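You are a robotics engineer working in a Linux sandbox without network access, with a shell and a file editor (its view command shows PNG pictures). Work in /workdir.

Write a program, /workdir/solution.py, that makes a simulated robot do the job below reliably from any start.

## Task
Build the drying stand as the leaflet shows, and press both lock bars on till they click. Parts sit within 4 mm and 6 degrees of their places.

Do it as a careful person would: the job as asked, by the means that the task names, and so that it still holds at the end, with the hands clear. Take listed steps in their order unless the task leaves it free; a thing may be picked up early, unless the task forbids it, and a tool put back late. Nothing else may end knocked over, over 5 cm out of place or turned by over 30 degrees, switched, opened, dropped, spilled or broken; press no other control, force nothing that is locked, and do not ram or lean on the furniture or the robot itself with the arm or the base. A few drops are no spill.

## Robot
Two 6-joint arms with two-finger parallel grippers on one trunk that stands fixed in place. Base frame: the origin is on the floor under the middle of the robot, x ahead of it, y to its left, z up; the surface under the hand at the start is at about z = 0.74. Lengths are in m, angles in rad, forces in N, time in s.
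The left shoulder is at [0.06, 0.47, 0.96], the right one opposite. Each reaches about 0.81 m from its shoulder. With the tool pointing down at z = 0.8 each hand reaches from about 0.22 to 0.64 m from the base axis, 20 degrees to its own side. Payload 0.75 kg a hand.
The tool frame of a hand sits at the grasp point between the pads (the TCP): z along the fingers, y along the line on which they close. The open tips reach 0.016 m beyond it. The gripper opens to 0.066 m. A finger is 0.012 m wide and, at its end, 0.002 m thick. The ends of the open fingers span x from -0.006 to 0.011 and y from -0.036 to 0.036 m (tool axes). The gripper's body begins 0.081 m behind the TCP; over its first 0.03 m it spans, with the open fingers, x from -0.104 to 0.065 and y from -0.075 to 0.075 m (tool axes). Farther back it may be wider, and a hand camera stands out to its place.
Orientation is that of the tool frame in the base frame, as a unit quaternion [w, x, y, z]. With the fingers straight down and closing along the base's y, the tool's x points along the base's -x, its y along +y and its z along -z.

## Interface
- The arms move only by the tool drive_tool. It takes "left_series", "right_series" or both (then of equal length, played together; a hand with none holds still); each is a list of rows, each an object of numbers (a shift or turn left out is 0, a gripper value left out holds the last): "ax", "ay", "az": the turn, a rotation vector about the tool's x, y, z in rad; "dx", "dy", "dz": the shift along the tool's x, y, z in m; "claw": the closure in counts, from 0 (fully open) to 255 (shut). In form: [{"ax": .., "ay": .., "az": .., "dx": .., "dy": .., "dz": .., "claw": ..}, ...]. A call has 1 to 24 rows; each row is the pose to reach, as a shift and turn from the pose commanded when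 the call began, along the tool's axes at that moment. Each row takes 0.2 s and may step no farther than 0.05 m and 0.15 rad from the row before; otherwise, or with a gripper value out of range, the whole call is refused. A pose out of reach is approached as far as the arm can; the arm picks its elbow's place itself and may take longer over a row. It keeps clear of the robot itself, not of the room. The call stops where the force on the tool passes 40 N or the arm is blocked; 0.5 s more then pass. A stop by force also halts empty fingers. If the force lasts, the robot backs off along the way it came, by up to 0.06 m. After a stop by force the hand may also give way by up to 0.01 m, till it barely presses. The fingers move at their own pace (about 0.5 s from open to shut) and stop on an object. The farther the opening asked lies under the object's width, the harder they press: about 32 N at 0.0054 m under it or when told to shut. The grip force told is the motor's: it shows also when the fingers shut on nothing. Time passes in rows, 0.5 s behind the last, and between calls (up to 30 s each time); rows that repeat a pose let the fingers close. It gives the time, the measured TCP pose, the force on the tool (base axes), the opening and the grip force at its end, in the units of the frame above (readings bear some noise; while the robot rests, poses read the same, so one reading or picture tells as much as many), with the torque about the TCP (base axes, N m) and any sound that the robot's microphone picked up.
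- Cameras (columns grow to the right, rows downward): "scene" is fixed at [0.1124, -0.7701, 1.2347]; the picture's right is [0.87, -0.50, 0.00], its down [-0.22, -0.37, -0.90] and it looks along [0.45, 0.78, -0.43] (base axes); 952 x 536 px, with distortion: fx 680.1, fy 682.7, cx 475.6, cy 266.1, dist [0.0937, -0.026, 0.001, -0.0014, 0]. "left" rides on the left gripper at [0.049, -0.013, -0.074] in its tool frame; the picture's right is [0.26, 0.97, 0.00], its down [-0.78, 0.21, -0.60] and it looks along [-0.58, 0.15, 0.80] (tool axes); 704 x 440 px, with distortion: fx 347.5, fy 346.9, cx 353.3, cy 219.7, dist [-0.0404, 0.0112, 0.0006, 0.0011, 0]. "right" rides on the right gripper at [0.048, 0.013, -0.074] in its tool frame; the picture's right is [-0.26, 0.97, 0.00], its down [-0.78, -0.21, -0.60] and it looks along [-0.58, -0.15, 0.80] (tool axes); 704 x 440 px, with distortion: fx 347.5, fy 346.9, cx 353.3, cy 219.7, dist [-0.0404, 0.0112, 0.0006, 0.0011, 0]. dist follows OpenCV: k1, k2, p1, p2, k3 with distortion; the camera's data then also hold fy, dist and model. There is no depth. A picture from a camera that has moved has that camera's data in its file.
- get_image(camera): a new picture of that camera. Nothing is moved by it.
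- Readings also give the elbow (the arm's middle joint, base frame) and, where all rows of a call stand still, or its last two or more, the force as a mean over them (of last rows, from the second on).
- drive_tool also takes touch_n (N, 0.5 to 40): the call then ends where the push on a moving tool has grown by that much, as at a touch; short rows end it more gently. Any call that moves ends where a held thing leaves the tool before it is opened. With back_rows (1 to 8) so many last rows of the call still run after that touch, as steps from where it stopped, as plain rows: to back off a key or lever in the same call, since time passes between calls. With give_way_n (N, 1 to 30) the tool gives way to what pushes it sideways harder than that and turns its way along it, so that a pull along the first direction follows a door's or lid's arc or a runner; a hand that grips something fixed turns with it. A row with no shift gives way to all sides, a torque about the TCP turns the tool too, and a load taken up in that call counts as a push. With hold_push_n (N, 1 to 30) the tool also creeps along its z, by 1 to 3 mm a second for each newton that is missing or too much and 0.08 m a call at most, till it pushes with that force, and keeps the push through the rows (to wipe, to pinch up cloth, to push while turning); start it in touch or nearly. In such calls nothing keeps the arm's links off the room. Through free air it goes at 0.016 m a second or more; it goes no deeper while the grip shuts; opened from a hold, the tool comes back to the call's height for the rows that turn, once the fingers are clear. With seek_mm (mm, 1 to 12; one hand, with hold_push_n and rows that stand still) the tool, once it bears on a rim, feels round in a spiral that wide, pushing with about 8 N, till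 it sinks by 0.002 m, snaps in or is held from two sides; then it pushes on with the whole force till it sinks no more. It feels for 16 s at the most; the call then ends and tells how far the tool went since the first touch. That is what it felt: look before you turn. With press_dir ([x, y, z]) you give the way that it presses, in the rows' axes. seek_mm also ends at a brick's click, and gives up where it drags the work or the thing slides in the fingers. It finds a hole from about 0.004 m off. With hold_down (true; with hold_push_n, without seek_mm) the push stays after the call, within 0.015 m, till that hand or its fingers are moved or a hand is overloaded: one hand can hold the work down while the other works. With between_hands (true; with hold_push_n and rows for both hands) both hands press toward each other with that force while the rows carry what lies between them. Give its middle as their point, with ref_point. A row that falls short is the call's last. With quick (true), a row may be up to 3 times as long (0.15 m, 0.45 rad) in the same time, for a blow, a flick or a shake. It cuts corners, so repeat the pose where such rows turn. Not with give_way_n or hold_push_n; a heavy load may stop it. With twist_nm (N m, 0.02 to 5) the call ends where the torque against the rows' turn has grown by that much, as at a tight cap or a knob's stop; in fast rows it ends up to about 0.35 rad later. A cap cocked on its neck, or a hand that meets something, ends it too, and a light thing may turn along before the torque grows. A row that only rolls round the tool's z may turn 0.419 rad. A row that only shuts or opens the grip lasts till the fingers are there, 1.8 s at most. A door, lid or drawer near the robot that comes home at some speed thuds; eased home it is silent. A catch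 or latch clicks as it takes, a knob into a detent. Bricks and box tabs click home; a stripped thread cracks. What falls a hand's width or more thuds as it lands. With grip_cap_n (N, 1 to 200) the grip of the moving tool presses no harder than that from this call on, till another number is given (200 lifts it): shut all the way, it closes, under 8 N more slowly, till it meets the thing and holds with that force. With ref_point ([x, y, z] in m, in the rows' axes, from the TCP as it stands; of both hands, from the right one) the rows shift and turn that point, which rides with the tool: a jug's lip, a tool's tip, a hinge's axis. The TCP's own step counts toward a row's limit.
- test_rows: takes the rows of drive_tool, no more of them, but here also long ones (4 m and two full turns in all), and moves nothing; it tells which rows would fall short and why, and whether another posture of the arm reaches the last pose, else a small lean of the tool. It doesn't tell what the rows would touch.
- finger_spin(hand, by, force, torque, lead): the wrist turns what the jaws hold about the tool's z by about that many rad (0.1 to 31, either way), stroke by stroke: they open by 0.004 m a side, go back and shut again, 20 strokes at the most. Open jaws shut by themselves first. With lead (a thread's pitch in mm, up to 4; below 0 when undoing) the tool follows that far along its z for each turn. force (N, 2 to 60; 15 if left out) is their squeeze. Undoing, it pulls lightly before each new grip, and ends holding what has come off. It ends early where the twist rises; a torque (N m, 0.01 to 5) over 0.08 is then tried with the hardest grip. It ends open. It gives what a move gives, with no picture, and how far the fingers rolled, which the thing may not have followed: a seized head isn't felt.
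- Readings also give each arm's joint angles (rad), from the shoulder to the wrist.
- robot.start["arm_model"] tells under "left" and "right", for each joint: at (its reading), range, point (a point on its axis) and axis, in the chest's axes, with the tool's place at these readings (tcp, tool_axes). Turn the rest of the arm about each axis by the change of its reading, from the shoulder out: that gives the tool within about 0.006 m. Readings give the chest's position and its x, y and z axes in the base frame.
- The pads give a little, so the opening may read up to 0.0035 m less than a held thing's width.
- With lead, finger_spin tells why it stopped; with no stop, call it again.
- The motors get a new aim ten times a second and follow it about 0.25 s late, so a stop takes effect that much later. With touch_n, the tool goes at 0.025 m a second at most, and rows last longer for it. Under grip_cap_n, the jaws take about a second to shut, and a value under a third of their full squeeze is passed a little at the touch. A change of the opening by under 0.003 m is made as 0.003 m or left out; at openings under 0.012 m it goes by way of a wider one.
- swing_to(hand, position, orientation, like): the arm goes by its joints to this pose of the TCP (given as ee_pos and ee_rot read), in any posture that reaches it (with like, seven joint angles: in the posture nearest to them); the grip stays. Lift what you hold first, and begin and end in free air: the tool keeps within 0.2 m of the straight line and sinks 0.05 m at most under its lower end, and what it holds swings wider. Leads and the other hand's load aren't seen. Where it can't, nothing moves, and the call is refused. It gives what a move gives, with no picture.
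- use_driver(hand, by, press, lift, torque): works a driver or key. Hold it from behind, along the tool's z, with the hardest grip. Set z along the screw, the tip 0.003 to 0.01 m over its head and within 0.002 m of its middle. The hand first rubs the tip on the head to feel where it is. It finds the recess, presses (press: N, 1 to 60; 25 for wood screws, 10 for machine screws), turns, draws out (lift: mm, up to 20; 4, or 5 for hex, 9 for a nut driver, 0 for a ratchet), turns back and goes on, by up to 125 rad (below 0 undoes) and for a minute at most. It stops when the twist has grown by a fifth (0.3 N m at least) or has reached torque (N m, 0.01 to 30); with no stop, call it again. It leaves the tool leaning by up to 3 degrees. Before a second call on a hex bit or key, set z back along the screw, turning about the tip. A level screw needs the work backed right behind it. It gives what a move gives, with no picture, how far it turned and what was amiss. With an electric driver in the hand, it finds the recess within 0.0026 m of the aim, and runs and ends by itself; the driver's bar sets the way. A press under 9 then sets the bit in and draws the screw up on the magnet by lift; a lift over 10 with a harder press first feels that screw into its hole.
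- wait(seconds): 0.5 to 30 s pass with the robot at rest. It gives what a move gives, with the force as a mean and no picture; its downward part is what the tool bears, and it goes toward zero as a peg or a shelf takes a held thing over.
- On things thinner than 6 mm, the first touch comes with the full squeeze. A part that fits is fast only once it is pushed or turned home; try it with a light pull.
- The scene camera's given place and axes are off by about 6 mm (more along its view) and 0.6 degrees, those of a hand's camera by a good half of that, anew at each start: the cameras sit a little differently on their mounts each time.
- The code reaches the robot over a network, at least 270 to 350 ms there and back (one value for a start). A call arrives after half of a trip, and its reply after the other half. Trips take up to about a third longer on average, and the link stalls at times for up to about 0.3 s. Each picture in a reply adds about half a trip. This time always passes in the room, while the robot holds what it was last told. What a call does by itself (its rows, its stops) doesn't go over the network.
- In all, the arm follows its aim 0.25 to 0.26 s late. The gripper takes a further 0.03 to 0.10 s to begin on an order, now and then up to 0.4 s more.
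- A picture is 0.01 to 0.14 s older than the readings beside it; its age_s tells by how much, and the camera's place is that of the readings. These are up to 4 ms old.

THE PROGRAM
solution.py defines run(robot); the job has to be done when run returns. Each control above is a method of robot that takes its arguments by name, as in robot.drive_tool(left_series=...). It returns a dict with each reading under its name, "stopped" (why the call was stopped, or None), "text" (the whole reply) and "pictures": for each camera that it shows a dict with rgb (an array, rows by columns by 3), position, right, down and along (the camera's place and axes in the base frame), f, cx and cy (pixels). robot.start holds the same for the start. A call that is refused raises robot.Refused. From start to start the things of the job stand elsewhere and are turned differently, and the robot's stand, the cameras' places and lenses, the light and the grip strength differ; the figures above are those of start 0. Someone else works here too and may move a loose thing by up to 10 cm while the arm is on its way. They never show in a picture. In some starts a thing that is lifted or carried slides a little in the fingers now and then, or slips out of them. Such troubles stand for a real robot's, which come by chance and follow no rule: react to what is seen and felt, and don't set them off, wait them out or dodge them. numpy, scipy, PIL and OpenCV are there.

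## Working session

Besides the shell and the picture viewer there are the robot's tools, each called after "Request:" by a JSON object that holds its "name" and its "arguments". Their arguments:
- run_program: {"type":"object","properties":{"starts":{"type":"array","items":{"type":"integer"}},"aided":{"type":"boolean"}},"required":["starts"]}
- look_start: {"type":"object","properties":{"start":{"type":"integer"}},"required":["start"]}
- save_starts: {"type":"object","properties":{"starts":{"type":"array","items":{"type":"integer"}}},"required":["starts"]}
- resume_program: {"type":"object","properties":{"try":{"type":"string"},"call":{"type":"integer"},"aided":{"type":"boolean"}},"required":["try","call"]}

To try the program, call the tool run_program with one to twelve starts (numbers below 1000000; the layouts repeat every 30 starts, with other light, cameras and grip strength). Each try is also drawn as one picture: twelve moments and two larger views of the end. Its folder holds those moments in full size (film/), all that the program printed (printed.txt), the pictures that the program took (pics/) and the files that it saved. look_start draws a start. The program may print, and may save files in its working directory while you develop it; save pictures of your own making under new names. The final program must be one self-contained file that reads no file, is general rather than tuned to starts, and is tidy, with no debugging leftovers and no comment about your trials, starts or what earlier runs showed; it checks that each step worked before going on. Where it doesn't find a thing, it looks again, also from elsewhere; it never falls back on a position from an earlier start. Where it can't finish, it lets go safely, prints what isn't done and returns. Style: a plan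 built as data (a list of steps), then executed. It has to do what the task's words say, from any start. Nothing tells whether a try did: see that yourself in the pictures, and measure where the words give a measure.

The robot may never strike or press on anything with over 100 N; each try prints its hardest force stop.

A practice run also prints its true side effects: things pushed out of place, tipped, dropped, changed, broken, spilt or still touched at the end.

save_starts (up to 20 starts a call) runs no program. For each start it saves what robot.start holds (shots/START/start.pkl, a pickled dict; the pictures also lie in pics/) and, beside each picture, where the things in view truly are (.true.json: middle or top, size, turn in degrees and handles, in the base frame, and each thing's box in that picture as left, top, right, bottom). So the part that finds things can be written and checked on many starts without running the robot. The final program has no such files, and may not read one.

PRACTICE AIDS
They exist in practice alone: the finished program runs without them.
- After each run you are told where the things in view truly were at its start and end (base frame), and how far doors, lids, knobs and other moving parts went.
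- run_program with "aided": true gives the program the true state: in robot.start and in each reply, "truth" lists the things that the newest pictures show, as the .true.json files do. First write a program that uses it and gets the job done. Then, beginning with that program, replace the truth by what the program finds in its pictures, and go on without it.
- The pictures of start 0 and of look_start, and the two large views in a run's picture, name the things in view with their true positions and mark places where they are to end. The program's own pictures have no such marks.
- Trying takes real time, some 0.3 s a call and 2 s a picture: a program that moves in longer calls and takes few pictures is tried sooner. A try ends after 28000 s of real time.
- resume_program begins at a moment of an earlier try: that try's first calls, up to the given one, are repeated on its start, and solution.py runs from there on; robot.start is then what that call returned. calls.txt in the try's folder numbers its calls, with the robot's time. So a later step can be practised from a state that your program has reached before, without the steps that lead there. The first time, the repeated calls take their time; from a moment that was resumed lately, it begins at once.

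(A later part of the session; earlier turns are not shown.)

```bash
cd /workdir/dev && cat src/f_world.py
```

```text
# --------------------------------------------------------------------------
# The world: finding things and keeping track of them
# --------------------------------------------------------------------------

KIT = {"base": 1, "tray": 1, "upright": 2, "bar": 2, "rail": 4}
LYING = {"board": IDENTITY, "base": IDENTITY, "tray": IDENTITY, "bar": turn("z", np.pi / 2), "rail": shift(z=8 * MM),
         "upright": shift(-88 * MM, 0, UPRIGHT_THICK / 2) @ turn("y", np.pi / 2)}
BOARD_Z = TABLE_Z + BOARD[2]

# The parts' places in the base's axes.
SLOT_FLOOR = BASE[2] - SLOT_DEPTH
SLOTS = shift([SLOT_X, -SLOT_X], 0, SLOT_FLOOR)
SEATS = {"tray": shift(z=[BASE[2] - RECESS_DEPTH]), "upright": SLOTS,
         "rail": shift(0, NOTCH_Y, SLOT_FLOOR + NOTCH_Z + RAIL_RADIUS), "bar": SLOTS @ shift(z=UPRIGHT_TOP)}


class Evidence:
    """How much of a thing's outline was found: in all, and on each of its four flanks."""

    def __init__(self, sightings, thing):
        found, self.counts = np.zeros(4), np.zeros(4)
        level = np.sort(np.argsort(np.abs(thing.pose[2, :3]))[:2])
        for sighting in sightings:
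            if sighting.thing is thing:
                _, normals, motion = sighting.lay_out()
                axis = np.abs(np.einsum("ni,nij->nj", normals, motion[..., level])).argmax(1)
                beyond = (sighting.points - thing.shape.middle)[np.arange(len(axis)), level[axis]] > 0
                found += np.bincount(2 * axis + beyond, sighting.found, 4)
                self.counts += np.bincount(2 * axis + beyond, minlength=4)
        self.count = self.counts.sum()
        self.share, self.shares = found.sum() / max(self.count, 1), found / np.maximum(self.counts, 1)
        weakest = self.shares[self.counts > 8].min(initial=1)
        self.sure = self.share > 0.58 and weakest > 0.2
        self.likely = self.share > 0.42 and self.shares[self.counts > 0.2 * self.count].min() > 0.15
        self.absent = self.share < 0.25 and self.count > 60


def footprint(shape, pose, cell):
    """A shape seen from above, on a grid that is centred on the world's origin."""
    half = int(np.abs(apply(pose, shape.vertices)[:, :2]).max() / cell) + 8
    mask = np.zeros((2 * half + 1,) * 2, np.uint8)
    for solid in shape.solids:
        corners = (apply(pose, solid)[:, 1::-1] / cell + half) * 16
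        cv2.fillConvexPoly(mask, cv2.convexHull(corners.round().astype(np.int32)), 1, shift=4)
    return mask


def lies_within(part, other):
    """Whether the core of a part is inside another; the hollow base and tray are left out."""
    core = apply(invert(other.pose) @ part.pose, np.array([solid.mean(0) for solid in part.shape.solids]))
    return {part.kind, other.kind}.isdisjoint(["base", "tray"]) and other.shape.distance(core).min() < 0


class Thing(Frame):
    def __init__(self, belief, kind):
        super().__init__(belief, IDENTITY, spread(0, 0), shape=SHAPES[kind])
        self.kind = kind
        self.found = self.dropped = False
        self.holder = None

    def unsettle(self, millimetres, angle, tipped=False):
        """Allows for its having slid and turned, between the fingers or on whatever it lies on."""
        if self.holder:
            into = adjoint(invert(self.local))
            self.loosen(into @ spread(millimetres * np.array([1, 0.2, 1]), angle * np.array([0.4, 2, 0.4])) @ into.T)
        else:
            rise = 1.0 if tipped else 0.5 if self.parent else {"board": 0.0, "rail": 0.5}.get(self.kind, 0.06)
            self.loosen(own_axes(self.pose, spread(millimetres * np.array([1, 1, rise]), angle * np.array([rise, rise, 1]))))

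    def lay(self, pose, millimetres, angle):
        """Takes it to lie loose, near this pose."""
        self.parent = self.holder = None
        self.put(pose, spread(0, 0))
        self.unsettle(millimetres, angle)

    def pinch(self, arm, hold):
        """Takes it to ride in a hand, whose pads have centred and squared it."""
        offset = to_twist(invert(arm.hand.pose) @ self.pose @ hold) * [1, 0, 1, 0, 1, 0]
        self.parent, self.holder = arm.hand, arm
        self.put(arm.hand.pose @ from_twist(offset) @ invert(hold), spread(0, 0))
        self.unsettle(1.5, 1)


class World:
    def __init__(self):
        self.belief = Belief()
        self.rng = np.random.default_rng(0)
        self.arms = {name: ArmModel(self.belief, name) for name in ("left", "right")}
        self.greys, self.lenses = {}, {}
        self.phantoms, self.misses = [], []
        self.board = Thing(self.belief, "board")
        self.board.put(shift(0.47, 0, BOARD_Z))
        self.parts = [Thing(self.belief, kind) for kind, count in KIT.items() for _ in range(count)]
        self.base = self.parts[0]
        self.trunk = Frame(self.belief, IDENTITY, shape=trunk_shape())
        self.surroundings = Frame(self.belief, IDENTITY, parent=self.board, shape=surroundings_shape())
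        self.cradles = Frame(self.belief, IDENTITY, parent=self.board, shape=cradles_shape())

    def known(self):
        return [thing for thing in [self.board, *self.parts] if thing.found]

    def lost(self, *kinds):
        return [thing for thing in [self.board, *self.parts] if thing.kind in kinds and not thing.found]

    def overhang(self, points):
        """How far points lie beyond the board's edge."""
        return (np.abs(apply(invert(self.board.pose), points)[..., :2]) - BOARD[:2] / 2).max(-1)

    def screens(self, picture):
        """All that may hide something in a picture."""
        bodies = [body for arm in self.arms.values() for body in arm.bodies if body is not picture.camera.parent]
        return [self.trunk, *bodies, *(part for part in self.parts if part.found)]

    def develop(self, arm, data):
        """Makes a Picture whose colours are balanced on the board."""
        picture = self.lenses[arm] = Picture(data, arm.camera)
        points = apply(self.board.pose, (self.rng.random((900, 3)) - 0.5) * BOARD * [1, 1, 0])
        pixels, depth = picture.project(points)
        shown = picture.holds(pixels) & (depth > 0) & ~hidden(points, picture.camera.pose[:3, 3], self.screens(picture))
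        colours = sample(picture.rgb, pixels[None])[0][shown]
        tint = colours / BOARD_TINT
        colours = colours[(np.ptp(tint, axis=1) < 0.25 * tint[:, 1]) & (tint[:, 1] > 35) & (tint[:, 1] < 150)]
        if len(colours) > 20:
            self.greys[arm] = np.quantile(colours, 0.6, axis=0)
        picture.classify(self.greys.get(arm, 80 * BOARD_TINT))
        return picture

    def sight(self, pictures, things):
        sightings = [Sighting(picture, thing, self.screens(picture)) for picture in pictures for thing in things]
        return [sighting for sighting in sightings if len(sighting) > 5]

    def aim_camera(self, arm, picture):
        """Finds how a hand's camera sits on its mount from the fingers in its picture."""
        prior = self.belief.state
        search(self.belief, self.sight([picture], arm.fingers), arm.camera.rows(arm.hand), self.rng)
        refine(self.belief, prior, self.sight([picture], arm.fingers), (4, 2, 1.2))

    def align(self, pictures, things):
        """One update of the belief by the edges of these things."""
        belief, prior = self.belief, self.belief.state
        sightings = self.sight(pictures, things)
        for picture in pictures:
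            landmarks = [each for each in sightings if each.picture is picture and not each.thing.holder]
            if len(landmarks) > 1:
                search(belief, landmarks, picture.camera.rows(max(landmarks, key=len).thing), self.rng)
        for thing in things:
            own = [sighting for sighting in sightings if sighting.thing is thing]
            if own:
                search(belief, own, thing.rows(max(own, key=len).picture.camera), self.rng)
        refine(belief, prior, sightings, (3.5, 2))
        sightings = self.sight(pictures, things)
        refine(belief, prior, sightings, (2, 1.2))
        return sightings

    def absorb(self, pictures, focus=None):
        """Updates the belief by new pictures, first by the things that are surely where they were."""
        prior, things = self.belief.state, self.known()
        sightings = self.align(pictures, things)
        verdicts = {thing: Evidence(sightings, thing) for thing in things}
        anchored = sum(verdict.count for verdict in verdicts.values() if verdict.sure) > 300
        doubtful = [thing for thing, verdict in verdicts.items()
                    if verdict.count and not verdict.sure and (anchored or thing is not self.board)]
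        if doubtful:
            doubtful = [thing for thing in things if thing in doubtful or thing.parent in doubtful]
            self.belief.state = prior
            sightings = self.align(pictures, [thing for thing in things if thing not in doubtful])
            for thing in doubtful:
                if thing.found:
                    sightings += self.reconsider(pictures, thing, 0.05 if thing is focus or thing.holder else 0.25)
        for first, second in itertools.combinations(self.known(), 2):
            if first.kind == second.kind and not (first.parent or second.parent) and lies_within(first, second):
                self.lose(first if second is focus else second)
        return sightings

    def reconsider(self, pictures, thing, lead):
        """Looks for a thing where it was, then nearby, then tipped; a new pose needs a lead
        in the share of the outline found. A part that is clearly not there counts as lost."""
        prior = self.belief.state
        sightings = self.align(pictures, [thing])
        stayed, posterior = Evidence(sightings, thing), self.belief.state
        if not stayed.sure and stayed.count > 40:
            for millimetres, angle, tipped, flanks in [(10, 5, False, 2), (30, 8, False, 3), (8, 6, thing.kind in SEATS, 3)]:
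                self.belief.state = prior
                thing.unsettle(millimetres, angle, tipped)
                nearby = self.align(pictures, [thing])
                moved = Evidence(nearby, thing)
                better = moved.sure and moved.share > stayed.share + lead and moved.count > 40
                if better and (moved.counts >= 4).sum() >= flanks and self.is_possible(pictures[0], thing):
                    return nearby
        if stayed.likely or thing.holder:
            self.belief.state = posterior
            return sightings
        self.belief.state = prior
        if stayed.absent and thing is not self.board:
            self.lose(thing)
        return sightings

    def lose(self, part):
        for each in self.parts:
            each.found &= part not in (each, each.parent)

    def is_possible(self, picture, thing):
        """Whether a thing lies neither within another, nor in one line of sight with another of its kind."""
        if thing is self.board:
            return True
        others = [other for other in self.parts if other.found and other is not thing]
        corners = apply(thing.pose, thing.shape.vertices)
        floors = self.board.pose[2, 3] - BOARD[2] * (self.overhang(corners) > -10 * MM)
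        if (corners[:, 2] < floors - 4 * MM).any() or any(lies_within(thing, other) for other in others):
            return False
        eye, inner = picture.camera.pose[:3, 3], apply(thing.pose, (thing.shape.probes + thing.shape.middle) / 2)
        return hidden(2 * inner - eye, eye, [other for other in others if other.kind == thing.kind]).mean() < 0.6

    def colour_map(self, picture, kind, grid):
        """From above: how much each spot of a level grid looks like a lying
        thing of this kind (above zero) or unlike it (below); zero where unseen."""
        shape = SHAPES[kind]
        heights = apply(LYING[kind], shape.vertices)[:, 2]
        heights = [heights.mean()] if kind == "rail" else [heights.min(), min(heights.max(), 14 * MM)]
        looks, colour = 1.0, picture.colours[shape.colour]
        if kind == "base" and any(part.parent is self.base for part in self.parts):
            colour = np.maximum(colour, picture.colours["teal"])
        for height in heights:
            pixels, depth = picture.project(grid + height * UP)
            looks = np.minimum(looks, sample(colour, pixels))
        if kind == "rail":
            looks *= ridges(sample(picture.rgb[..., 0].copy(), pixels), 11)
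        coarse = grid[1::3, 1::3] + heights[-1] * UP
        blocked = hidden(coarse.reshape(-1, 3), picture.camera.pose[:3, 3], self.screens(picture))
        seen = cv2.resize(blocked.reshape(coarse.shape[:2]).astype(np.float32), grid.shape[1::-1]) == 0
        seen &= picture.holds(pixels) & (depth > 0)
        if kind == "base":
            seen &= self.overhang(grid) < 0
        return ((looks - 0.4) * seen).astype(np.float32)

    def grid(self, cell, reach):
        """Level points about the board's middle."""
        xs, ys = (np.arange(-each, each, cell) for each in reach)
        return np.stack(np.broadcast_arrays(xs[:, None], ys, 0.0), -1) + self.board.pose[:3, 3]

    def fill_board(self, picture):
        """Leaves only the largest grey region in a picture's grey map, with its holes filled."""
        grid = self.grid(3 * MM, (0.33, 0.48))
        _, labels = cv2.connectedComponents((self.colour_map(picture, "board", grid) > 0.4).astype(np.uint8))
        points = grid[labels == 1 + np.bincount(labels.ravel(), minlength=2)[1:].argmax()]
        picture.colours["grey"] = np.zeros_like(picture.colours["grey"])
        if len(points):
            cv2.fillConvexPoly(picture.colours["grey"], cv2.convexHull(picture.project(points)[0].astype(np.int32)), 1)

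    def candidates(self, picture, kind, level):
        """Likely poses of a lying thing, the best first."""
        cell = {"board": 6, "rail": 2, "bar": 2}.get(kind, 3) * MM
        grid = self.grid(cell, (0.4, 0.55) if kind == "board" else (0.26, 0.42)) + level * UP
        looks = self.colour_map(picture, kind, grid)
        best, best_yaw = np.zeros_like(looks), np.zeros_like(looks)
        for yaw in degrees(np.arange(-90, 270 if kind == "upright" else 90, 2.5 if kind == "rail" else 6)):
            within = footprint(SHAPES[kind], turn("z", yaw) @ LYING[kind], cell)
            around = cv2.dilate(within, np.ones((3, 3)), iterations=4) - cv2.dilate(within, np.ones((3, 3)))
            kernel = (within / within.sum() - around / around.sum()).astype(np.float32)
            score = cv2.filter2D(looks, -1, kernel, borderType=cv2.BORDER_CONSTANT)
            best_yaw[score > best] = yaw
            best = np.maximum(best, score)
        length, width = np.ptp(apply(LYING[kind], SHAPES[kind].vertices), axis=0)[:2] / cell
        poses = []
        while best.max() > 0.15 and len(poses) < 8:
            row, column = np.unravel_index(best.argmax(), best.shape)
            yaw = float(best_yaw[row, column])
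            place, ray = grid[row, column], grid[row, column] - picture.camera.pose[:3, 3]
            drop = BOARD[2] if kind != "board" and self.overhang(place) > 4 * MM else 0.0
            poses.append(shift(*(place - ray * drop / ray[2])) @ turn("z", yaw) @ LYING[kind])
            cv2.ellipse(best, (int(column), int(row)), (int(0.7 * width), int(0.8 * length)), -yaw / DEG, 0, 360, 0, -1)
        return poses

    def confirm(self, picture, thing, pose, parent=None, tipped=False):
        """Takes a lost thing to be near this pose if all its flanks show there."""
        prior, before = self.belief.state, (thing.nominal, thing.parent)
        thing.lay(pose, 0, 0)
        if parent:
            thing.parent = parent
            thing.put(pose)
        thing.unsettle(*((1.5, 1) if parent else (8, 8) if tipped else (5, 2) if thing.kind == "rail" else (10, 5)), tipped)
        verdict = Evidence(self.align([picture], [thing]), thing)
        flanks, least = (2, 0.3) if parent else (4, 0.43) if thing.kind == "rail" else (3, 0.3)
        shares, middle = verdict.shares[verdict.counts >= 4], apply(thing.pose, [thing.shape.middle])
        refuted = any(phantom.shape is thing.shape and phantom.shape.distance(apply(invert(phantom.pose), middle))[0] < 5 * MM
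                      for phantom in self.phantoms)
        thing.found = (verdict.count > 30 and verdict.share > 0.52 and len(shares) >= flanks and shares.min() > least
                       and self.is_possible(picture, thing) and not refuted)
        if not thing.found:
            self.belief.state = prior
            thing.nominal, thing.parent = before
        return thing.found

    def detect(self, picture, levels=()):
        """Looks for the lost things in their seats, all over the board and at further levels above it."""
        if not self.board.found:
            self.fill_board(picture)
            if not any(self.confirm(picture, self.board, pose) for pose in self.candidates(picture, "board", 0.0)[:1]):
                return
        for kind in KIT:
            for seat in SEATS.get(kind, []):
                if any(part.parent or part.dropped for part in self.lost(kind)):
                    self.confirm(picture, self.lost(kind)[0], self.base.pose @ seat, self.base)
            for index, level in enumerate([0.0, *levels]):
                for pose in self.candidates(picture, kind, level) if self.lost(kind) else []:
                    if kind == "base" and pose[:3, 0] @ self.base.pose[:3, 0] < 0:
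                        pose = pose @ turn("z", np.pi)
                    if self.lost(kind):
                        self.confirm(picture, self.lost(kind)[0], pose, tipped=index > 0)
            if not self.base.found:
                return
```

```bash
cd /workdir/dev && cat src/e_kin.py src/g_space.py src/h_rig.py
```

```text
# --------------------------------------------------------------------------
# The arms' geometry and reading errors
# --------------------------------------------------------------------------

UPPER_ARM, FOREARM, WRIST_TO_TCP = 0.30585, 0.3, 0.1997
ELBOW_CRANK = 0.19595
JOINT_LOW = np.array([-3.05, -1.81, 0.035, -3.05, -1.83, -2.96])
JOINT_HIGH = np.array([3.05, 1.22, 3.1, 3.05, 2.19, 2.96])
WIDEST_GAP = 66 * MM
TIP = shift(2.5 * MM, 0, 16 * MM)
DOWN = turn("y", np.pi)
WORK_MIDDLE = shift(0.4, 0, 0.9)


def camera_pose(position, right, along):
    pose = shift(*position)
    forward = unit(np.array(along, float))
    down = unit(np.cross(forward, right))
    pose[:3, :3] = np.c_[np.cross(down, forward), down, forward]
    return pose


def stretch(span):
    """The strain of having the wrist this far from the shoulder."""
    return np.interp(span, [0.52, 0.565, 0.592, 0.6], [0, 0.5, 3, 9], right=np.inf)


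class Chain:
    """Kinematics of one arm, elbow up and wrist bent forward; side is 1 on the right."""

    def __init__(self, side):
        self.side = side
        self.shoulder = np.array([0.06, -0.47 * side, 0.96])

    def links(self, joints):
        """Poses of the upper arm, the forearm, the wrist and the tool."""
        waist, shoulder, elbow, roll, bend, spin = np.moveaxis(joints, -1, 0)
        upper = shift(*self.shoulder) @ turn("z", self.side * waist) @ turn("y", shoulder + ELBOW_CRANK)
        fore = upper @ shift(z=UPPER_ARM) @ turn("y", elbow - ELBOW_CRANK)
        wrist = fore @ shift(z=FOREARM) @ turn("z", self.side * roll) @ turn("y", bend)
        return upper, fore, wrist, wrist @ shift(z=WRIST_TO_TCP) @ turn("z", self.side * spin)

    def tool(self, joints):
        return self.links(joints)[3]

    def axes(self, joints):
        upper, fore, wrist, tool = (link[:3] for link in self.links(joints))
        points = np.array([upper[:, 3]] * 2 + [fore[:, 3]] + [wrist[:, 3]] * 3 + [tool[:, 3]])
        return points, np.array([self.side * UP, upper[:, 1], upper[:, 1],
                                 self.side * fore[:, 2], wrist[:, 1], self.side * tool[:, 2]])

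    def jacobian(self, joints):
        """Motion of the TCP along the world's axes for each joint."""
        points, axes = self.axes(joints)
        return np.r_[np.cross(axes, points[6] - points[:6]).T, axes.T]

    def load(self, joints):
        """Torques of the arm's own weight."""
        points, axes = self.axes(joints)
        torques = np.zeros(6)
        for mass, link, share in [(1.6, 2, 0.65), (1.5, 3, 0.65), (1.4, 6, 0.4)]:
            centre = points[link - 1] + share * (points[link] - points[link - 1])
            torques[:link] += dot(np.cross(centre - points[:link], -9.81 * mass * UP), axes[:link])
        return torques

    def solve(self, poses):
        """Joint angles for tool poses, and their strain: infinite where out of reach."""
        x, y, z = np.moveaxis(poses[..., :3, 3] - WRIST_TO_TCP * poses[..., :3, 2] - self.shoulder, -1, 0)
        span, slope = np.sqrt(x * x + y * y + z * z), np.arctan2(np.hypot(x, y), z)
        inner, outer = (np.arccos(np.clip((near ** 2 + span ** 2 - far ** 2) / (2 * near * span), -1, 1))
                        for near, far in [(UPPER_ARM, FOREARM), (FOREARM, UPPER_ARM)])
        rest = turn("y", -slope - outer) @ turn("z", -np.arctan2(y, x)) @ poses
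        bend = np.arccos(np.clip(rest[..., 2, 2], -1, 1))
        joints = np.stack([self.side * np.arctan2(y, x), slope - inner - ELBOW_CRANK, inner + outer + ELBOW_CRANK,
                           self.side * np.arctan2(rest[..., 1, 2], rest[..., 0, 2]), bend,
                           self.side * np.arctan2(rest[..., 2, 1], -rest[..., 2, 0])], -1)
        room = np.minimum(joints - JOINT_LOW, JOINT_HIGH - joints).min(-1)
        strain = stretch(span) + np.interp(bend, [0.15, 0.35, 0.7], [3, 0.5, 0]) + np.interp(room, [0.05, 0.3], [3, 0])
        return joints, np.where((bend > 0.15) & (room > 0.05), strain, np.inf)


class Linkage(Frame):
    """The tool's frame in the arm's root; its unknowns are the joints' reading errors."""

    def __init__(self, belief, chain, root):
        super().__init__(belief, invert(root.nominal), np.eye(6) * 0.03 ** 2, root)
        self.chain = chain
        self.joints = np.zeros(6)
        self.cached = None, None

    @property
    def errors(self):
        return self.belief.mean[self.block]

    @property
    def local(self):
        joints = self.joints + self.errors
        if self.cached[0] != joints.tobytes():
            self.cached = joints.tobytes(), self.nominal @ self.chain.tool(joints)
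        return self.cached[1]

    def read(self, joints):
        self.joints = joints
        into_tool = np.kron(np.eye(2), self.local[:3, :3].T)
        self.basis = into_tool @ self.chain.jacobian(joints + self.errors)


class ArmModel:
    """Where an arm's links, fingers and camera truly are, given its readings."""

    WOBBLE = spread(0.7, 0.15)

    def __init__(self, belief, name):
        side = 1 if name == "right" else -1
        self.name, self.belief, self.chain = name, belief, Chain(side)
        self.root = Frame(belief, WORK_MIDDLE, spread(20, 1.7))
        self.linkage = Linkage(belief, self.chain, self.root)
        mount = camera_pose([0.0483, side * 0.013, -0.0738], [-side * 0.2564, 0.9666, 0], [-0.5762, -side * 0.153, 0.8028])
        self.flange = Frame(belief, IDENTITY, spread(1.0, 0.3), self.linkage)
        self.hand = Frame(belief, IDENTITY, self.WOBBLE, self.flange, hand_shape(mount))
        self.camera = Frame(belief, mount, spread(np.array([2.5, 2.5, 3.5]), 0.3), self.hand)
        self.fingers = [Frame(belief, IDENTITY, parent=self.hand, shape=finger_shape(sign)) for sign in (1, -1)]
        self.links = [Frame(belief, IDENTITY, parent=self.root, shape=shape) for shape in link_shapes()]
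        self.bodies = [*self.links, self.hand, *self.fingers]
        self.gap = WIDEST_GAP
        # Over the table, the errors of root and joints nearly cancel at the fingertips.
        self.linkage.read(self.chain.solve(shift(0.4, -0.15 * side, 0.87) @ DOWN)[0])
        belief.measure(self.hand.rows()[:3], np.zeros(3), np.full(3, (6 * MM) ** 2))

    @property
    def joints(self):
        return self.linkage.joints

    @property
    def shoulder(self):
        return apply(self.root.pose @ self.linkage.nominal, self.chain.shoulder)

    def set_joints(self, joints):
        """Takes a reading; what the error model leaves out fades with the way travelled."""
        kept = np.exp(-np.linalg.norm(joints - self.joints) / 1.0)
        block = self.hand.block
        self.belief.mean[block] *= kept
        self.belief.cov[block] *= kept
        self.belief.cov[:, block] *= kept
        self.hand.loosen((1 - kept ** 2) * self.WOBBLE)
        self.linkage.read(joints)
        for link, pose in zip(self.links, self.chain.links(joints + self.linkage.errors)):
            link.nominal = self.linkage.nominal @ pose

    def set_gap(self, gap):
        self.gap = gap
        for finger, sign in zip(self.fingers, (1, -1)):
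            finger.nominal = shift(y=sign * gap / 2)

    def solve(self, poses):
        """The readings at which the hand truly has these poses, and their strain."""
        tools = poses @ invert(self.flange.local @ self.hand.local)
        joints, strain = self.chain.solve(self.root.nominal @ invert(self.root.pose) @ tools)
        return joints - self.linkage.errors, strain

    def poses(self, joints, gap):
        """True poses of the arm's bodies at these readings."""
        root = self.root.pose @ self.linkage.nominal
        upper, fore, _, tool = (root @ link for link in self.chain.links(joints + self.linkage.errors))
        hand = tool @ (self.flange.local @ self.hand.local)
        return [upper, fore, hand, hand @ shift(y=gap / 2), hand @ shift(y=-gap / 2)]


# --------------------------------------------------------------------------
# Free space: clearances, routes and viewpoints
# --------------------------------------------------------------------------

PARKED = np.array([0.45, -0.25, 1.75, 0.0, 1.35, 0.45])
TRAVEL_CLEARANCE = 22 * MM
DETOURS = products(shift(z=[0, 0.05, 0.11, 0.19]), shift([0, 0.06, -0.06, 0, 0], [0, 0, 0, 0.06, -0.06]))
GAZES = turn("x", degrees(-18, -8, 6))


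def separation(shape, poses, obstacle, limit=30 * MM):
    """The gap between a shape at each of some poses and an obstacle, up to a limit."""
    other, slack = obstacle.shape, shape.margin + obstacle.shape.margin
    gaps, into = np.full(len(poses), limit), invert(obstacle.pose)
    near = np.flatnonzero(other.beside(apply(into, apply(poses, shape.middle[None])[:, 0]), shape.radius + slack + limit))
    if len(near):
        relative = into @ poses[near]
        for solid, points in [(other, apply(relative, shape.probes)), (shape, apply(invert(relative), other.probes))]:
            rows, columns = np.nonzero(solid.beside(points, slack + limit))
            np.minimum.at(gaps, near[rows], solid.distance(points[rows, columns]) - slack)
    return gaps


def joint_path(chain, start, end, stride=30 * MM):
    """Evenly spaced joint angles after the start, in steps that fit a row."""
    tools = chain.tool(np.linspace(start, end, 9))
    distance, angle = np.max([apart(*pair) for pair in zip(tools, tools[1:])], 0) * 8
    return np.linspace(start, end, int(max(distance / stride, angle / 0.11)) + 2)[1:]


class Body:
    """A shape at a given pose."""

    def __init__(self, shape, pose, kind=None):
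        self.shape, self.pose, self.kind = shape, pose, kind


class Space:
    """The room that one arm has, with what it carries (a shape and its pose in the hand)."""

    def __init__(self, arm, obstacles, gap, load=None):
        self.arm, self.gap, self.load = arm, gap, load
        self.obstacles = [Body(obstacle.shape, obstacle.pose) for obstacle in obstacles]

    def gaps(self, joints, limit):
        """The gaps at each row of joint angles, for one pair of bodies after the other."""
        movers = list(zip([body.shape for body in self.arm.bodies], self.arm.poses(np.atleast_2d(joints), self.gap)))[1:]
        if self.load:
            movers.append((self.load.shape, movers[1][1] @ self.load.pose))
        for (shape, poses), obstacle in itertools.product(movers[::-1], self.obstacles):
            yield separation(shape, poses, obstacle, limit)

    def clearance(self, joints, limit=TRAVEL_CLEARANCE):
        return np.min(list(self.gaps(joints, limit)), 0)

    def allows(self, joints, margin):
        return all((gaps >= margin).all() for gaps in self.gaps(joints, max(np.max(margin), 0.0)))

    def route(self, start, goal):
        """Joint angles along a free way, by places above both ends where needed; None without one."""
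        chain = self.arm.chain
        tools = chain.tool(np.array([start, goal]))
        at_ends = self.clearance([start, goal]) - 3 * MM

        def free_leg(first, last):
            leg = joint_path(chain, first, last)
            away = np.linalg.norm(chain.tool(leg)[:, None, :3, 3] - tools[:, :3, 3], axis=2)
            return self.allows(leg, np.minimum((at_ends + 0.1 * away).min(1), TRAVEL_CLEARANCE))

        def exits(joints, tool):
            vias, strain = chain.solve(products(DETOURS, tool, shift(z=[0, -50 * MM])))
            vias = vias[np.isfinite(strain) & (np.abs(vias - joints).max(1) < 1.2)]
            return [joints, *(via for via in [*vias[1:], PARKED] if free_leg(joints, via))]

        if free_leg(start, goal):
            return joint_path(chain, start, goal)
        ways = [np.array([start, *vias, goal]) for vias in itertools.product(exits(start, tools[0]), exits(goal, tools[1]))]
        ways.sort(key=lambda way: np.linalg.norm(np.diff(way, axis=0)[:, :3], axis=1).sum())
        for way in ways[:20] + ways[20::1 + len(ways) // 150] + [np.array([start, PARKED, PARKED, goal])]:
            if all(free_leg(way[leg], way[leg + 1]) for leg in (1, 0, 2)):
                return np.concatenate([joint_path(chain, *leg) for leg in zip(way, way[1:])])
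        return None


def viewpoints(arm, target, distances, elevations):
    """Joint angles at which the hand's camera faces a point, and their strain."""
    cameras = products(shift(*target), turn("z", degrees(np.arange(0, 360, 20))), turn("y", np.pi / 2 + degrees(elevations)),
                       shift(z=-np.array(distances)), turn("z", degrees(np.arange(0, 360, 30))), GAZES)
    joints, strain = arm.solve(cameras @ invert(arm.camera.local))
    return joints[strain < 1.5], strain[strain < 1.5]


# --------------------------------------------------------------------------
# Driving the robot
# --------------------------------------------------------------------------

# How far a joint gives per N m, and how far its friction lets it trail its aim.
SOFTNESS = np.array([0.0014, 0.0014, 0.00105, 0.005, 0.005, 0.01])
PLAY = np.array([0.0023, 0.0033, 0.007, 0.003, 0.003, 0.003])
PLAY_PER_LOAD = np.array([0, 0.00083, 0, 0, 0, 0])
ROWS_PER_CALL = 24


class Trouble(Exception):
    """A step did not go as it should; it may be tried again."""


def quaternion(pose):
    x, y, z, w = Rotation.from_matrix(pose[:3, :3]).as_quat()
    return [float(value) for value in (w, x, y, z)]


class Rig:
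    """The robot's controls, in terms of the world's true poses."""

    def __init__(self, robot, world):
        self.robot, self.world = robot, world
        self.aims = {}
        self.reply = None
        self.clicked = False
        self.take(robot.start)

    def take(self, reply):
        self.reply = reply
        self.clicked |= any(sound in str(reply.get("heard")) for sound in ("snap", "click"))
        for name, arm in self.world.arms.items():
            joints = np.delete(np.array(reply[name + "_joint angles"], float), 2)
            slopes = arm.chain.jacobian(joints)[:3]
            miss = reply[name + "_ee_pos"] - arm.chain.tool(joints)[:3, 3]
            arm.set_joints(joints + slopes.T @ np.linalg.solve(slopes @ slopes.T + 0.02 * np.eye(3), miss))
            arm.set_gap(reply[name + "_finger_gap"])

    def force(self, arm):
        return np.array(self.reply[arm.name + "_force"])

    def photograph(self, arm):
        arm.hand.loosen(spread(0.1, 0.06))
        return self.world.develop(arm, self.robot.get_image(camera=arm.name)["pictures"][arm.name])

    @staticmethod
    def aim_for(arm, joints, lean=0.0, push=np.zeros(3)):
        """The pose to command so that the soft joints come to rest at these angles."""
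        load = arm.chain.load(joints)
        torque = arm.chain.jacobian(joints)[:3].T @ push
        lean = np.clip(lean + torque / 0.3, -1, 1)
        return arm.chain.tool(joints + SOFTNESS * (torque - load) + (PLAY + PLAY_PER_LOAD * np.abs(load)) * lean)

    def anchor(self, arm):
        """Makes the commanded pose known exactly, by swinging to where the arm is."""
        aim = self.aim_for(arm, arm.joints)
        try:
            self.take(self.robot.swing_to(hand=arm.name, position=aim[:3, 3].tolist(), orientation=quaternion(aim),
                                          like=np.insert(arm.joints, 2, 0).tolist()))
            self.aims[arm] = aim
        except self.robot.Refused:
            self.aims.setdefault(arm, aim)

    def send(self, arm, aims, gap=None, **options):
        """Commands poses, one a row. Gives the reason if the robot stopped."""
        poses = [self.aims[arm]]
        for aim in aims:
            distance, angle = apart(poses[-1], aim)
            count = int(max(distance / 0.045, angle / 0.125)) + 1
            poses += [between(poses[-1], aim, share) for share in np.arange(1, count + 1) / count]
        claw = {} if gap is None else {"claw": int(round(255 * (1 - np.clip(gap / WIDEST_GAP, 0, 1))))}
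        for first in range(1, len(poses), ROWS_PER_CALL):
            batch, into = poses[first:first + ROWS_PER_CALL], invert(self.aims[arm])
            rows = [dict(zip(("dx", "dy", "dz", "ax", "ay", "az"), to_twist(into @ pose).tolist()), **claw) for pose in batch]
            self.take(self.robot.drive_tool(**{arm.name + "_series": rows}, **options))
            self.aims[arm] = batch[-1]
            reason = self.reply["stopped"]
            if reason:
                self.aims[arm] = arm.chain.tool(arm.joints)
                self.anchor(arm)
                return reason
        return None

    def follow(self, arm, path, gap=None, push=np.zeros(3)):
        """Moves along joint angles, leading each joint by its friction. It ends
        pushing with the given force or, without one, with the joints at ease."""
        aims, lean = [], np.zeros(6)
        for previous, joints in zip([arm.joints, *path], path):
            lean = np.clip(lean + (joints - previous) / 0.001, -1, 1)
            aims.append(self.aim_for(arm, joints, lean))
        return self.send(arm, aims + [aims[-1], self.aim_for(arm, path[-1], 0.0, push)], gap)

    def glide(self, arm, pose, stride=8 * MM, gap=None, push=np.zeros(3)):
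        """Moves the hand straight to a pose."""
        start = arm.hand.pose
        distance, angle = apart(start, pose)
        count = int(max(distance / stride, angle / 0.06)) + 1
        path, _ = arm.solve(np.array([between(start, pose, share) for share in np.arange(1, count + 1) / count]))
        return self.follow(arm, np.unwrap([arm.joints, *path], axis=0)[1:], gap, push)

    def grip(self, arm, gap):
        """Opens or shuts the fingers, and waits till they stand."""
        for _ in range(3):
            self.send(arm, [self.aims[arm]] * 2, gap)
            if abs(arm.gap - gap) < 2 * MM or (gap < arm.gap and self.reply[arm.name + "_finger_force"] > 15):
                break
```

```bash
cd /workdir/dev && cat src/b_shapes.py; cat build.sh rec.py ed.py why.py rep.sh evs.sh
```

```text
# --------------------------------------------------------------------------
# The parts' shapes
# --------------------------------------------------------------------------

BOARD = np.array([390, 560, 6]) * MM
BASE = np.array([240, 132, 24]) * MM
TRAY = np.array([160, 110, 14]) * MM
HANDLE = np.array([40, 10, 28]) * MM
BAR = np.array([16, 130, 14]) * MM
SLOT_X = 100 * MM
SLOT_DEPTH = 18 * MM
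RECESS_DEPTH = 5 * MM
UPRIGHT_THICK = 12 * MM
STEM_WIDTH = 44 * MM
UPRIGHT_TOP = 158 * MM
PEG_HEIGHT = 7 * MM
NOTCH_Z = 144 * MM
NOTCH_Y = np.array([-48, -16, 16, 48]) * MM
RAIL_RADIUS = 5 * MM
KNOB_RADIUS = 8 * MM
SAMPLE_STEP = 1.5 * MM
PROBE_STEP = 12 * MM


def rectangle(length, width, radius=0.0):
    """Counter-clockwise outline, with rounded corners if a radius is given."""
    points = []
    for quarter, signs in enumerate([(1, 1), (-1, 1), (-1, -1), (1, -1)]):
        centre = np.multiply(signs, [length / 2 - radius, width / 2 - radius])
        for angle in (quarter + np.linspace(0, 1, 4 if radius else 1)) * np.pi / 2:
            points.append(centre + radius * np.array([np.cos(angle), np.sin(angle)]))
    return np.array(points)


def lift(outline, height):
    return np.c_[outline, np.full(len(outline), height)]


def along(start, end, spacing=SAMPLE_STEP):
    count = max(1, round(np.linalg.norm(end - start) / spacing))
    return start + np.outer((np.arange(count) + 0.5) / count, end - start)


def thinning_rank(count):
    """Numbers in [0, 1) such that those below any bound lie evenly spread."""
    return np.arange(count) * 0.6180339887 % 1


class Shape:
    """Edge samples, rods and convex solids of a rigid thing, in its own axes.

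    An edge sample holds its point, its tangent, the normals of the two faces
    that meet there and a vector across each of these faces.
    """

    def __init__(self, colour=None, margin=0.0):
        self.colour = colour
        self.margin = margin
        self.edges = np.zeros((0, 6, 3))
        self.is_rim = np.zeros(0, bool)
        self.rods, self.solids = [], []
        self.planes = np.zeros((0, 12, 4))
        self.vertices = np.zeros((0, 3))
        self.probes = np.zeros((0, 3))
        self.middle, self.half, self.radius = np.zeros(3), np.zeros(3), 0.0

    def edge(self, start, end, normals, across, rim=False):
        rest = [unit(end - start), *normals, *across]
        samples = np.array([[point, *rest] for point in along(start, end)])
        self.edges = np.concatenate([self.edges, samples])
        self.is_rim = np.r_[self.is_rim, np.full(len(samples), rim)]

    def solid(self, points):
        self.solids.append(points)
        hull = ConvexHull(points)
        planes = hull.equations.round(6)
        self.planes = np.concatenate([self.planes, [np.resize(np.unique(planes, axis=0), (12, 4))]])
        self.vertices = np.concatenate([self.vertices, points])
        self.middle = (self.vertices.min(0) + self.vertices.max(0)) / 2
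        self.half = self.vertices.max(0) - self.middle
        self.radius = np.linalg.norm(self.vertices - self.middle, axis=1).max()
        probes = [self.probes, points]
        for face, neighbours in enumerate(hull.neighbors):
            for corner, other in enumerate(neighbours):
                if face < other and (planes[face] != planes[other]).any():
                    start, end = points[np.delete(hull.simplices[face], corner)]
                    count = int(min(np.linalg.norm(end - start) / PROBE_STEP, 12))
                    probes.append(np.linspace(start, end, count + 2)[1:-1])
        self.probes = np.concatenate(probes)
        return self

    def box(self, xs, ys, zs, frame=IDENTITY):
        """A solid between bounds given in mm."""
        return self.solid(apply(frame, np.array(list(itertools.product(xs, ys, zs))) * MM))

    def distance(self, points):
        """A lower bound of the points' distances to the solids; negative within."""
        return (self.planes[..., :3] @ points.T + self.planes[..., 3:]).max(1).min(0)

    def beside(self, points, distance):
        """Which points lie within a distance of the box around the shape."""
        within = np.abs(points - self.middle) < self.half + distance
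        return within[..., 0] & within[..., 1] & within[..., 2]

    def slab(self, outline, low, high, frame=IDENTITY):
        return self.solid(apply(frame, np.r_[lift(outline, low), lift(outline, high)]))

    def prism(self, outline, low, high, frame=IDENTITY):
        axis = frame[:3, 2]
        rise = axis * (high - low)
        ring = apply(frame, lift(outline, low))
        for before, start, end in zip(np.roll(ring, 1, 0), ring, np.roll(ring, -1, 0)):
            out, out_before = unit(np.cross([end - start, start - before], axis))
            across = -out * min(30 * MM, np.ptp(ring @ out))
            self.edge(start, end, (-axis, out), (across, rise))
            self.edge(start + rise, end + rise, (axis, out), (across, -rise))
            if out @ out_before < 0.75:
                self.edge(start, start + rise, (out_before, out), (before - start, end - start))
        return self

    def block(self, size, radius=0.0, low=0.0):
        self.prism(rectangle(*size[:2], radius), low, size[2])
        return self.slab(rectangle(*size[:2], radius)[[0, 3, 4, 7, 8, 11, 12, 15] if radius else ...], low, size[2])

    def pocket(self, outline, height, depth):
        ring = lift(outline, height)
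        for start, end in zip(ring, np.roll(ring, -1, 0)):
            out = unit(np.cross(end - start, UP))
            self.edge(start, end, (UP, -out), (out * 10 * MM, -UP * depth), rim=True)

    def rod(self, start, end, radius):
        """A cylinder along x."""
        self.rods.append((start, end, radius))
        angles = np.arange(8) * np.pi / 4
        return self.slab(radius * np.c_[np.cos(angles), np.sin(angles)], start, end, turn("y", np.pi / 2))

    def outline(self, eye):
        """The edges that face an eye, as columns: point, tangent, vector across
        the face within, across the face beyond, difference of their normals,
        whether the shape ends there, and a rank for thinning."""
        point, tangent, normal_a, normal_b, across_a, across_b = self.edges.transpose(1, 0, 2)
        sees_a, sees_b = dot(normal_a, eye - point) > 0, dot(normal_b, eye - point) > 0
        both = (sees_a & sees_b)[:, None]
        columns = [point, tangent, np.where(sees_a[:, None], across_a, across_b), across_b * both,
                   np.where(self.is_rim[:, None], normal_a, (normal_a - normal_b) * both),
                   ~both[:, 0] & ~self.is_rim, thinning_rank(len(point))]
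        parts = [[column[sees_a | sees_b] for column in columns]]
        axis = np.array([1.0, 0.0, 0.0])
        radial = eye * [0, 1, 1]
        toward, side = unit(radial), unit(np.cross(axis, radial))
        for start, end, radius in self.rods:
            near = min(radius / (np.linalg.norm(radial) + 1e-9), 0.9)
            lines = []
            for sign in (1, -1):
                out = radius * (near * toward + sign * np.sqrt(1 - near ** 2) * side)
                lines.append((along(axis * start, axis * end) + out, axis, -2 * out))
            if start * end > 0:
                tip = max(start, end, key=abs)
                bulge = -toward if (eye[0] - tip) * tip > 0 else toward
                for angle in np.linspace(-0.9, 0.9, 9):
                    out = np.cos(angle) * bulge + np.sin(angle) * side
                    rim = axis * tip + (radius - 1.0 * MM) * out
                    lines.append((rim[None], np.cross(axis, out), -axis * np.sign(tip) * (end - start)))
            for points, direction, across in lines:
                zero = np.zeros_like(points)
                parts.append([points, zero + direction, zero + across, zero, zero,
                              np.ones(len(points), bool), thinning_rank(len(points))])
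        return [np.concatenate(column) for column in zip(*parts)]


def base_shape():
    shape = Shape("wood").block(BASE, 8 * MM)
    for side in (1, -1):
        shape.pocket(rectangle(13 * MM, 45 * MM) + [side * SLOT_X, 0], BASE[2], SLOT_DEPTH)
    return shape


def tray_shape():
    shape = Shape("teal").block(TRAY, 8 * MM)
    return shape.slab(rectangle(*HANDLE[:2]), 0, HANDLE[2])


def upright_shape():
    half = [(22, 0), (22, 106), (65, 130), (65, 158)]
    for notch in (48, 16):
        half += [(notch + 8, 158), (notch + 5.5, 155), (notch + 5.5, 144),
                 (notch - 5.5, 144), (notch - 5.5, 155), (notch - 8, 158)]
    frame = turn("y", np.pi / 2) @ turn("z", np.pi / 2)
    faces = (-UPRIGHT_THICK / 2, UPRIGHT_THICK / 2, frame)

    def mirrored(points):
        return np.r_[points, np.multiply(points, [-1, 1])[::-1]] * MM

    shape = Shape("white").prism(mirrored(half), *faces)
    shape.slab(mirrored(half[:2]), *faces).slab(mirrored(half[1:3] + [(65, 144)]), *faces)
    for middle, width in [(0, 21), (32, 21), (-32, 21), (59.25, 11.5), (-59.25, 11.5)]:
        shape.slab((rectangle(width, 14) + [middle, 150]) * MM, *faces)
    return shape


def rail_shape():
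    shape = Shape("wood").rod(-110 * MM, 110 * MM, RAIL_RADIUS)
    return shape.rod(110 * MM, 122 * MM, KNOB_RADIUS).rod(-122 * MM, -110 * MM, KNOB_RADIUS)


def board_shape():
    faces = (rectangle(*BOARD[:2]), -BOARD[2], 0.0)
    return Shape("grey").prism(*faces).slab(*faces)


def cradles_shape():
    """The two rows of blocks on the board that the rails come in."""
    return Shape(margin=4 * MM).box((-94, -82), (143, 273), (0, 12)).box((42, 54), (143, 273), (0, 12))


def finger_shape(side):
    """One finger in the tool's axes, as it stands with the gripper shut."""
    flip = np.array([1, side, 1]) * MM
    tip_front, tip_back, tip_outer = np.array([(7.5, 0.8, 16), (-2.5, 0.8, 16), (7.5, 1.1, 16)]) * flip
    back, outer = np.array([(-20, 5.07, -40), (19.3, 24.5, -40)]) * flip
    shape = Shape("dark", margin=1.5 * MM)
    pad, ahead, wide = np.array([0.0, -side, 0.0]), np.array([1.0, 0.0, 0.0]), 10 * MM
    shape.edge(tip_front, tip_back, (pad, UP), (-UP * wide, -pad * wide))
    shape.edge(tip_back, 0.3 * tip_back + 0.7 * back, (pad, -ahead), (ahead * wide, -pad * wide))
    shape.edge(tip_outer, 0.4 * tip_outer + 0.6 * outer, (ahead, UP), (pad * wide, -ahead * wide))
    shape.solid(np.array([(7.5, 0.8, 16), (-2.5, 0.8, 16), (7.5, 2, 16), (-2.5, 2, 16),
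                          (20, 2, -43), (-21, 5, -43), (20, 25, -43), (-21, 25, -43)]) * flip)
    knuckle = [(20, -43), (28, -49), (32, -56), (31, -63), (20, -82), (-20, -82), (-21, -43)]
    return shape.solid(np.array([(x, y, z) for x, z in knuckle for y in (3, 25)]) * flip)


def hand_shape(mount):
    """The gripper's body, with its camera and the bracket on its back, in the tool's axes."""
    shape = Shape(margin=4 * MM).box((-35, 40), (-62, 62), (-105, -79)).box((-35, 35), (-35, 35), (-225, -105))
    shape.box((-13, 13), (-13, 13), (-20, 0), mount)
    return shape.box((-22, 55), (-22, 22), (-30, 1), shift(-82.5 * MM, 0, -104.5 * MM) @ turn("y", 25 * DEG))


def link_shapes():
    return [Shape(margin=8 * MM).box(xs, (-35, 35), (-30, 320)) for xs in [(-70, 30), (-28, 28)]]


def trunk_shape():
    shape = Shape(margin=5 * MM).box((-300, 185), (-600, 600), (0, 835))
    return shape.box((0, 125), (405, 535), (835, 1000)).box((0, 125), (-535, -405), (835, 1000))


def surroundings_shape():
    """The table, and the room left to the leaflet behind the board and to what lies beside it."""
    shape = Shape().box((-300, 700), (-900, 900), (-200, -6))
    shape.box((-150, 400), (360, 900), (-6, 62)).box((-150, 400), (-900, -420), (-6, 60))
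    leaflet = [(222, -6), (380, 275), (700, 275), (700, -6)]
    return shape.solid(np.array([(x, y, z) for x, z in leaflet for y in (-400, 400)]) * MM)


SHAPES = {"base": base_shape(), "tray": tray_shape(), "upright": upright_shape(), "rail": rail_shape(),
          "bar": Shape("teal").block(BAR), "board": board_shape()}


#!/bin/bash
# build.sh [final] | build.sh [extra dev file]
cd /workdir/dev
if [ "$1" = final ]; then cat src/[a-x]_*.py > ../solution.py; else cat src/[a-x]_*.py rec.py $1 > ../solution.py; fi
python -c "import ast;ast.parse(open('/workdir/solution.py').read())"; wc -l ../solution.py


# ---- development recorder
import pickle as _pickle, traceback as _tb, time as _time
def support(S,p):
    e=Evidence(S,p); return e.share,e.count
def _frames(W):
    F=[W.board,*W.parts]
    for a in W.arms.values(): F+=[a.root,a.linkage,a.flange,a.hand,a.camera,*a.fingers,*a.links]
    return F
def snap(W):
    F=_frames(W)
    return dict(state=W.belief.state,fr=[(f.nominal.copy(),F.index(f.parent) if f.parent else None) for f in F],
        th=[(t.found,t.holder and t.holder.name,t.dropped) for t in [W.board,*W.parts]],arms={n:(a.joints.copy(),a.gap,W.greys.get(a)) for n,a in W.arms.items()})
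def restore(W,s):
    F=_frames(W); W.belief.state=s['state']
    for f,(n,p) in zip(F,s['fr']): f.nominal=n.copy(); f.parent=None if p is None else F[p]
    for t,(f,h,c) in zip([W.board,*W.parts],s['th']): t.found=f; t.holder=W.arms[h] if h else None; t.dropped=c
    for n,(q,g,gr) in s['arms'].items():
        a=W.arms[n]; a.linkage.read(q); a.set_gap(g)
        if gr is not None: W.greys[a]=gr
    return W
class Rec:
    def __init__(s,robot):
        s._r=robot; s.start=robot.start; s.Refused=robot.Refused; s.log=[('start',{},s._small(robot.start))]; s.looks=[]; s.ev=[]; s.clock=0
    def _small(s,r):
        r=dict(r)
        if r.get('pictures'): r['pictures']={k:dict(p,rgb=cv2.imencode('.jpg',p['rgb'][...,::-1],[cv2.IMWRITE_JPEG_QUALITY,95,cv2.IMWRITE_JPEG_SAMPLING_FACTOR,0x111111])[1]) for k,p in r['pictures'].items()}
        return r
    def note(s,t): s.ev.append('c%d L%d t%.0f %s'%(len(s.log)-1,len(s.looks),s.clock,t))
    def __getattr__(s,n):
        def f(**kw):
            try: r=getattr(s._r,n)(**kw)
            except s.Refused as e: s.log.append((n,kw,str(e))); s.note('REFUSED %s %s'%(n,str(e)[:200])); raise
            s.log.append((n,kw,s._small(r))); s.clock=r.get('clock',s.clock)
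            if r.get('stopped'): s.note('STOP '+r['stopped'][:200])
            if r.get('heard'): s.note('SOUND %s'%r['heard'])
            return r
        return f
    def save(s,**kw):
        _pickle.dump(dict(log=s.log,looks=s.looks,**kw),open('log.pkl','wb')); open('events.txt','w').write('\n'.join(s.ev)+'\n')
def _d(x):
    if isinstance(x,ArmModel): return x.name
    if isinstance(x,Transfer):
        H=x.part.pose@x.pinch
        return '%s %s#%d cost %.1f lean %.0f roll %.0f'%(x.arm.name,x.part.kind,x.part.block.start//6-11,x.cost,np.degrees(np.arcsin(H[2,0])),np.degrees(np.arcsin(H[2,1])))
    if isinstance(x,Thing): return x.kind
    if isinstance(x,np.ndarray): return str(x[:3,3].round(3)) if x.shape==(4,4) else ''
    return str(x)[:30] if isinstance(x,(str,int,float)) else ''
_R=[None]
def _wrap(cls,name):
    f=getattr(cls,name)
    def g(self,*a,**k):
        _R[0].note(name+' '+' '.join(map(_d,a)))
        try: return f(self,*a,**k)
        except Trouble as t:
            if not hasattr(t,'told'): t.told=1; _R[0].note('TROUBLE %s'%t)
            raise
    setattr(cls,name,g)
for _n in 'calibrate examine tap tow grasp lay_down insert press open_fingers back_off watch arrange fit lock inspect nudge tumble'.split():
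    if hasattr(Job,_n): _wrap(Job,_n)
def rel(W,p):
    O=min((invert(W.base.pose@s)@p.pose for s in SEATS[p.kind]),key=lambda O:np.linalg.norm(O[:3,3]))
    if O[0,0]<0: O=O@turn('z',np.pi)
    t=to_twist(O); return '%s[%.1f %.1f %.1f|%.1f %.1f %.1f]'%(p.kind[:3],*t[:3]*1e3,*np.degrees(t[3:]))
_look=Hands.look
def _lk(self,*arms,**kw):
    R=_R[0]; W=self.world; before=snap(W); c=len(R.log); t0=_time.process_time()
    P,S=_look(self,*arms,**kw)
    R.note('  look %s %.1fs '%('+'.join(a.name[0] for a in arms),_time.process_time()-t0)+' '.join('%s%d:%.2f/%d'%(p.kind[:3],i,*support(S,p)) for i,p in enumerate(W.parts) if support(S,p)[1] and (p.holder or support(S,p)[0]<0.55))
           +' '+' '.join(rel(W,p) for p in W.parts if p.holder and p.kind!='base')+''.join(' LOST:'+p.kind for p in W.lost('board',*KIT))[:60])
    R.looks.append(dict(call=c,arms=[a.name for a in arms],before=before,after=snap(W)))
    return P,S
Hands.look=_lk
_det=World.detect
def _dt(W,p,*a):
    lost=W.lost('board',*KIT); _det(W,p,*a); n=[t for t in lost if t.found]
    if n: _R[0].note('  FOUND '+' '.join(t.kind+(str((1e3*(invert(W.board.pose)@t.pose)[:3,3]).round()) if len(n)<3 else '') for t in n))
World.detect=_dt
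_gl=Hands.glide
def _g(self,arm,pose,**k):
    try: _gl(self,arm,pose,**k)
    finally:
        p=self.held(arm); _R[0].note('    glide err %s F %s gap %.1f %s'%(((arm.hand.pose-pose)[:3,3]*1e3).round(1),self.rig.force(arm).round(),arm.gap*1e3,rel(self.world,p) if p and p.kind!='base' else ''))
Hands.glide=_g
_init=Job.__init__
def _i(self,robot): robot.job=self; _init(self,robot)
Job.__init__=_i
_run=run
def run(robot):
    R=_R[0]=Rec(robot)
    try: _run(R)
    except Exception: R.note(_tb.format_exc()); print(_tb.format_exc()[-600:])
    finally:
        W=R.job.world; R.note('END '+' '.join(rel(W,p) for p in W.parts[1:] if p.parent is W.base)); R.save(end=snap(W)); print(' '*2500)
def sub(f,a,b,n=1):
    import glob
    p=glob.glob(f'/workdir/dev/src/{f}_*.py')[0] if len(f)==1 else '/workdir/dev/'+f
    s=open(p).read()
    assert s.count(a)>=1,(f,a)
    assert n!=1 or s.count(a)==1,('multi',f,a)
    open(p,'w').write(s.replace(a,b))
def cut(f,a,b,new):
    "replace from marker a up to (not including) marker b"
    import glob
    p=glob.glob(f'/workdir/dev/src/{f}_*.py')[0]
    s=open(p).read(); assert s.count(a)==1,(f,a,s.count(a))
    i=s.index(a); j=s.index(b,i+1) if b else len(s)
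    open(p,'w').write(s[:i]+new+s[j:])
from v import *
d=load(sys.argv[1].replace('_','_start')); kind=sys.argv[2]
W=restore(World(),d['end']); P=Planner(W)
loose=[p for p in W.parts if p.kind==kind and not p.parent]
taken=[p for p in W.parts if p.kind==kind and p.parent]
goals=[g for g in W.base.pose@SEATS[kind] if all(np.linalg.norm((g-p.pose)[:3,3])>0.01 for p in taken)]
print('base',W.base.pose[:3,3].round(3),np.degrees(heading(W.base.pose)),'board',W.board.pose[:3,3].round(3))
print([ (p.pose[:3,3].round(3),(invert(W.board.pose)@p.pose)[:3,3].round(4),np.degrees(heading(p.pose)).round()) for p in loose],[g[:3,3].round(3) for g in goals])
np.set_printoptions(linewidth=200,precision=1,suppress=True)
for a in P.arms:
    g=GRIPS[kind]
    print(a.name,'pick reach',reach(a,g.around(loose[0].pose)[0]).min(),'pick',P.picks(a,loose[0]).min(0))
    print(a.name,'place reach',reach(a,g.around(goals[0])).min(),'place',P.places(a,kind,goals[0],P.scenery(*loose))[0].min(0))
m=P.relay(loose[0],goals[0]); print(m.cost,m.arm and m.arm.name)
print('spots',len(P.spots(loose[0],P.parts(loose[0]),0.025,0.012,180)[0]))
#!/bin/bash
cd /workdir/runs
for d in $(ls -d $1_start* | sort -t t -k3 -n); do echo "== ${d#*start} $(grep -c ' grasp ' $d/events.txt) grasps $(grep -c SOUND $d/events.txt) sounds $(grep -h '^The stand\|^Not done' $d/printed.txt | cut -c1-50) $(tail -1 $d/events.txt | cut -d' ' -f1-3)"; grep -h 'TROUBLE\|STOP\|REFUSED\|Error' $d/events.txt | cut -c1-130 | head -${2:-5}; done
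ev () 
{ 
    awk -v a=$2 -v b=$3 '{c=substr($1,2)+0} c>=a&&c<=b' $1/events.txt | cut -c1-${4:-190}
}
```

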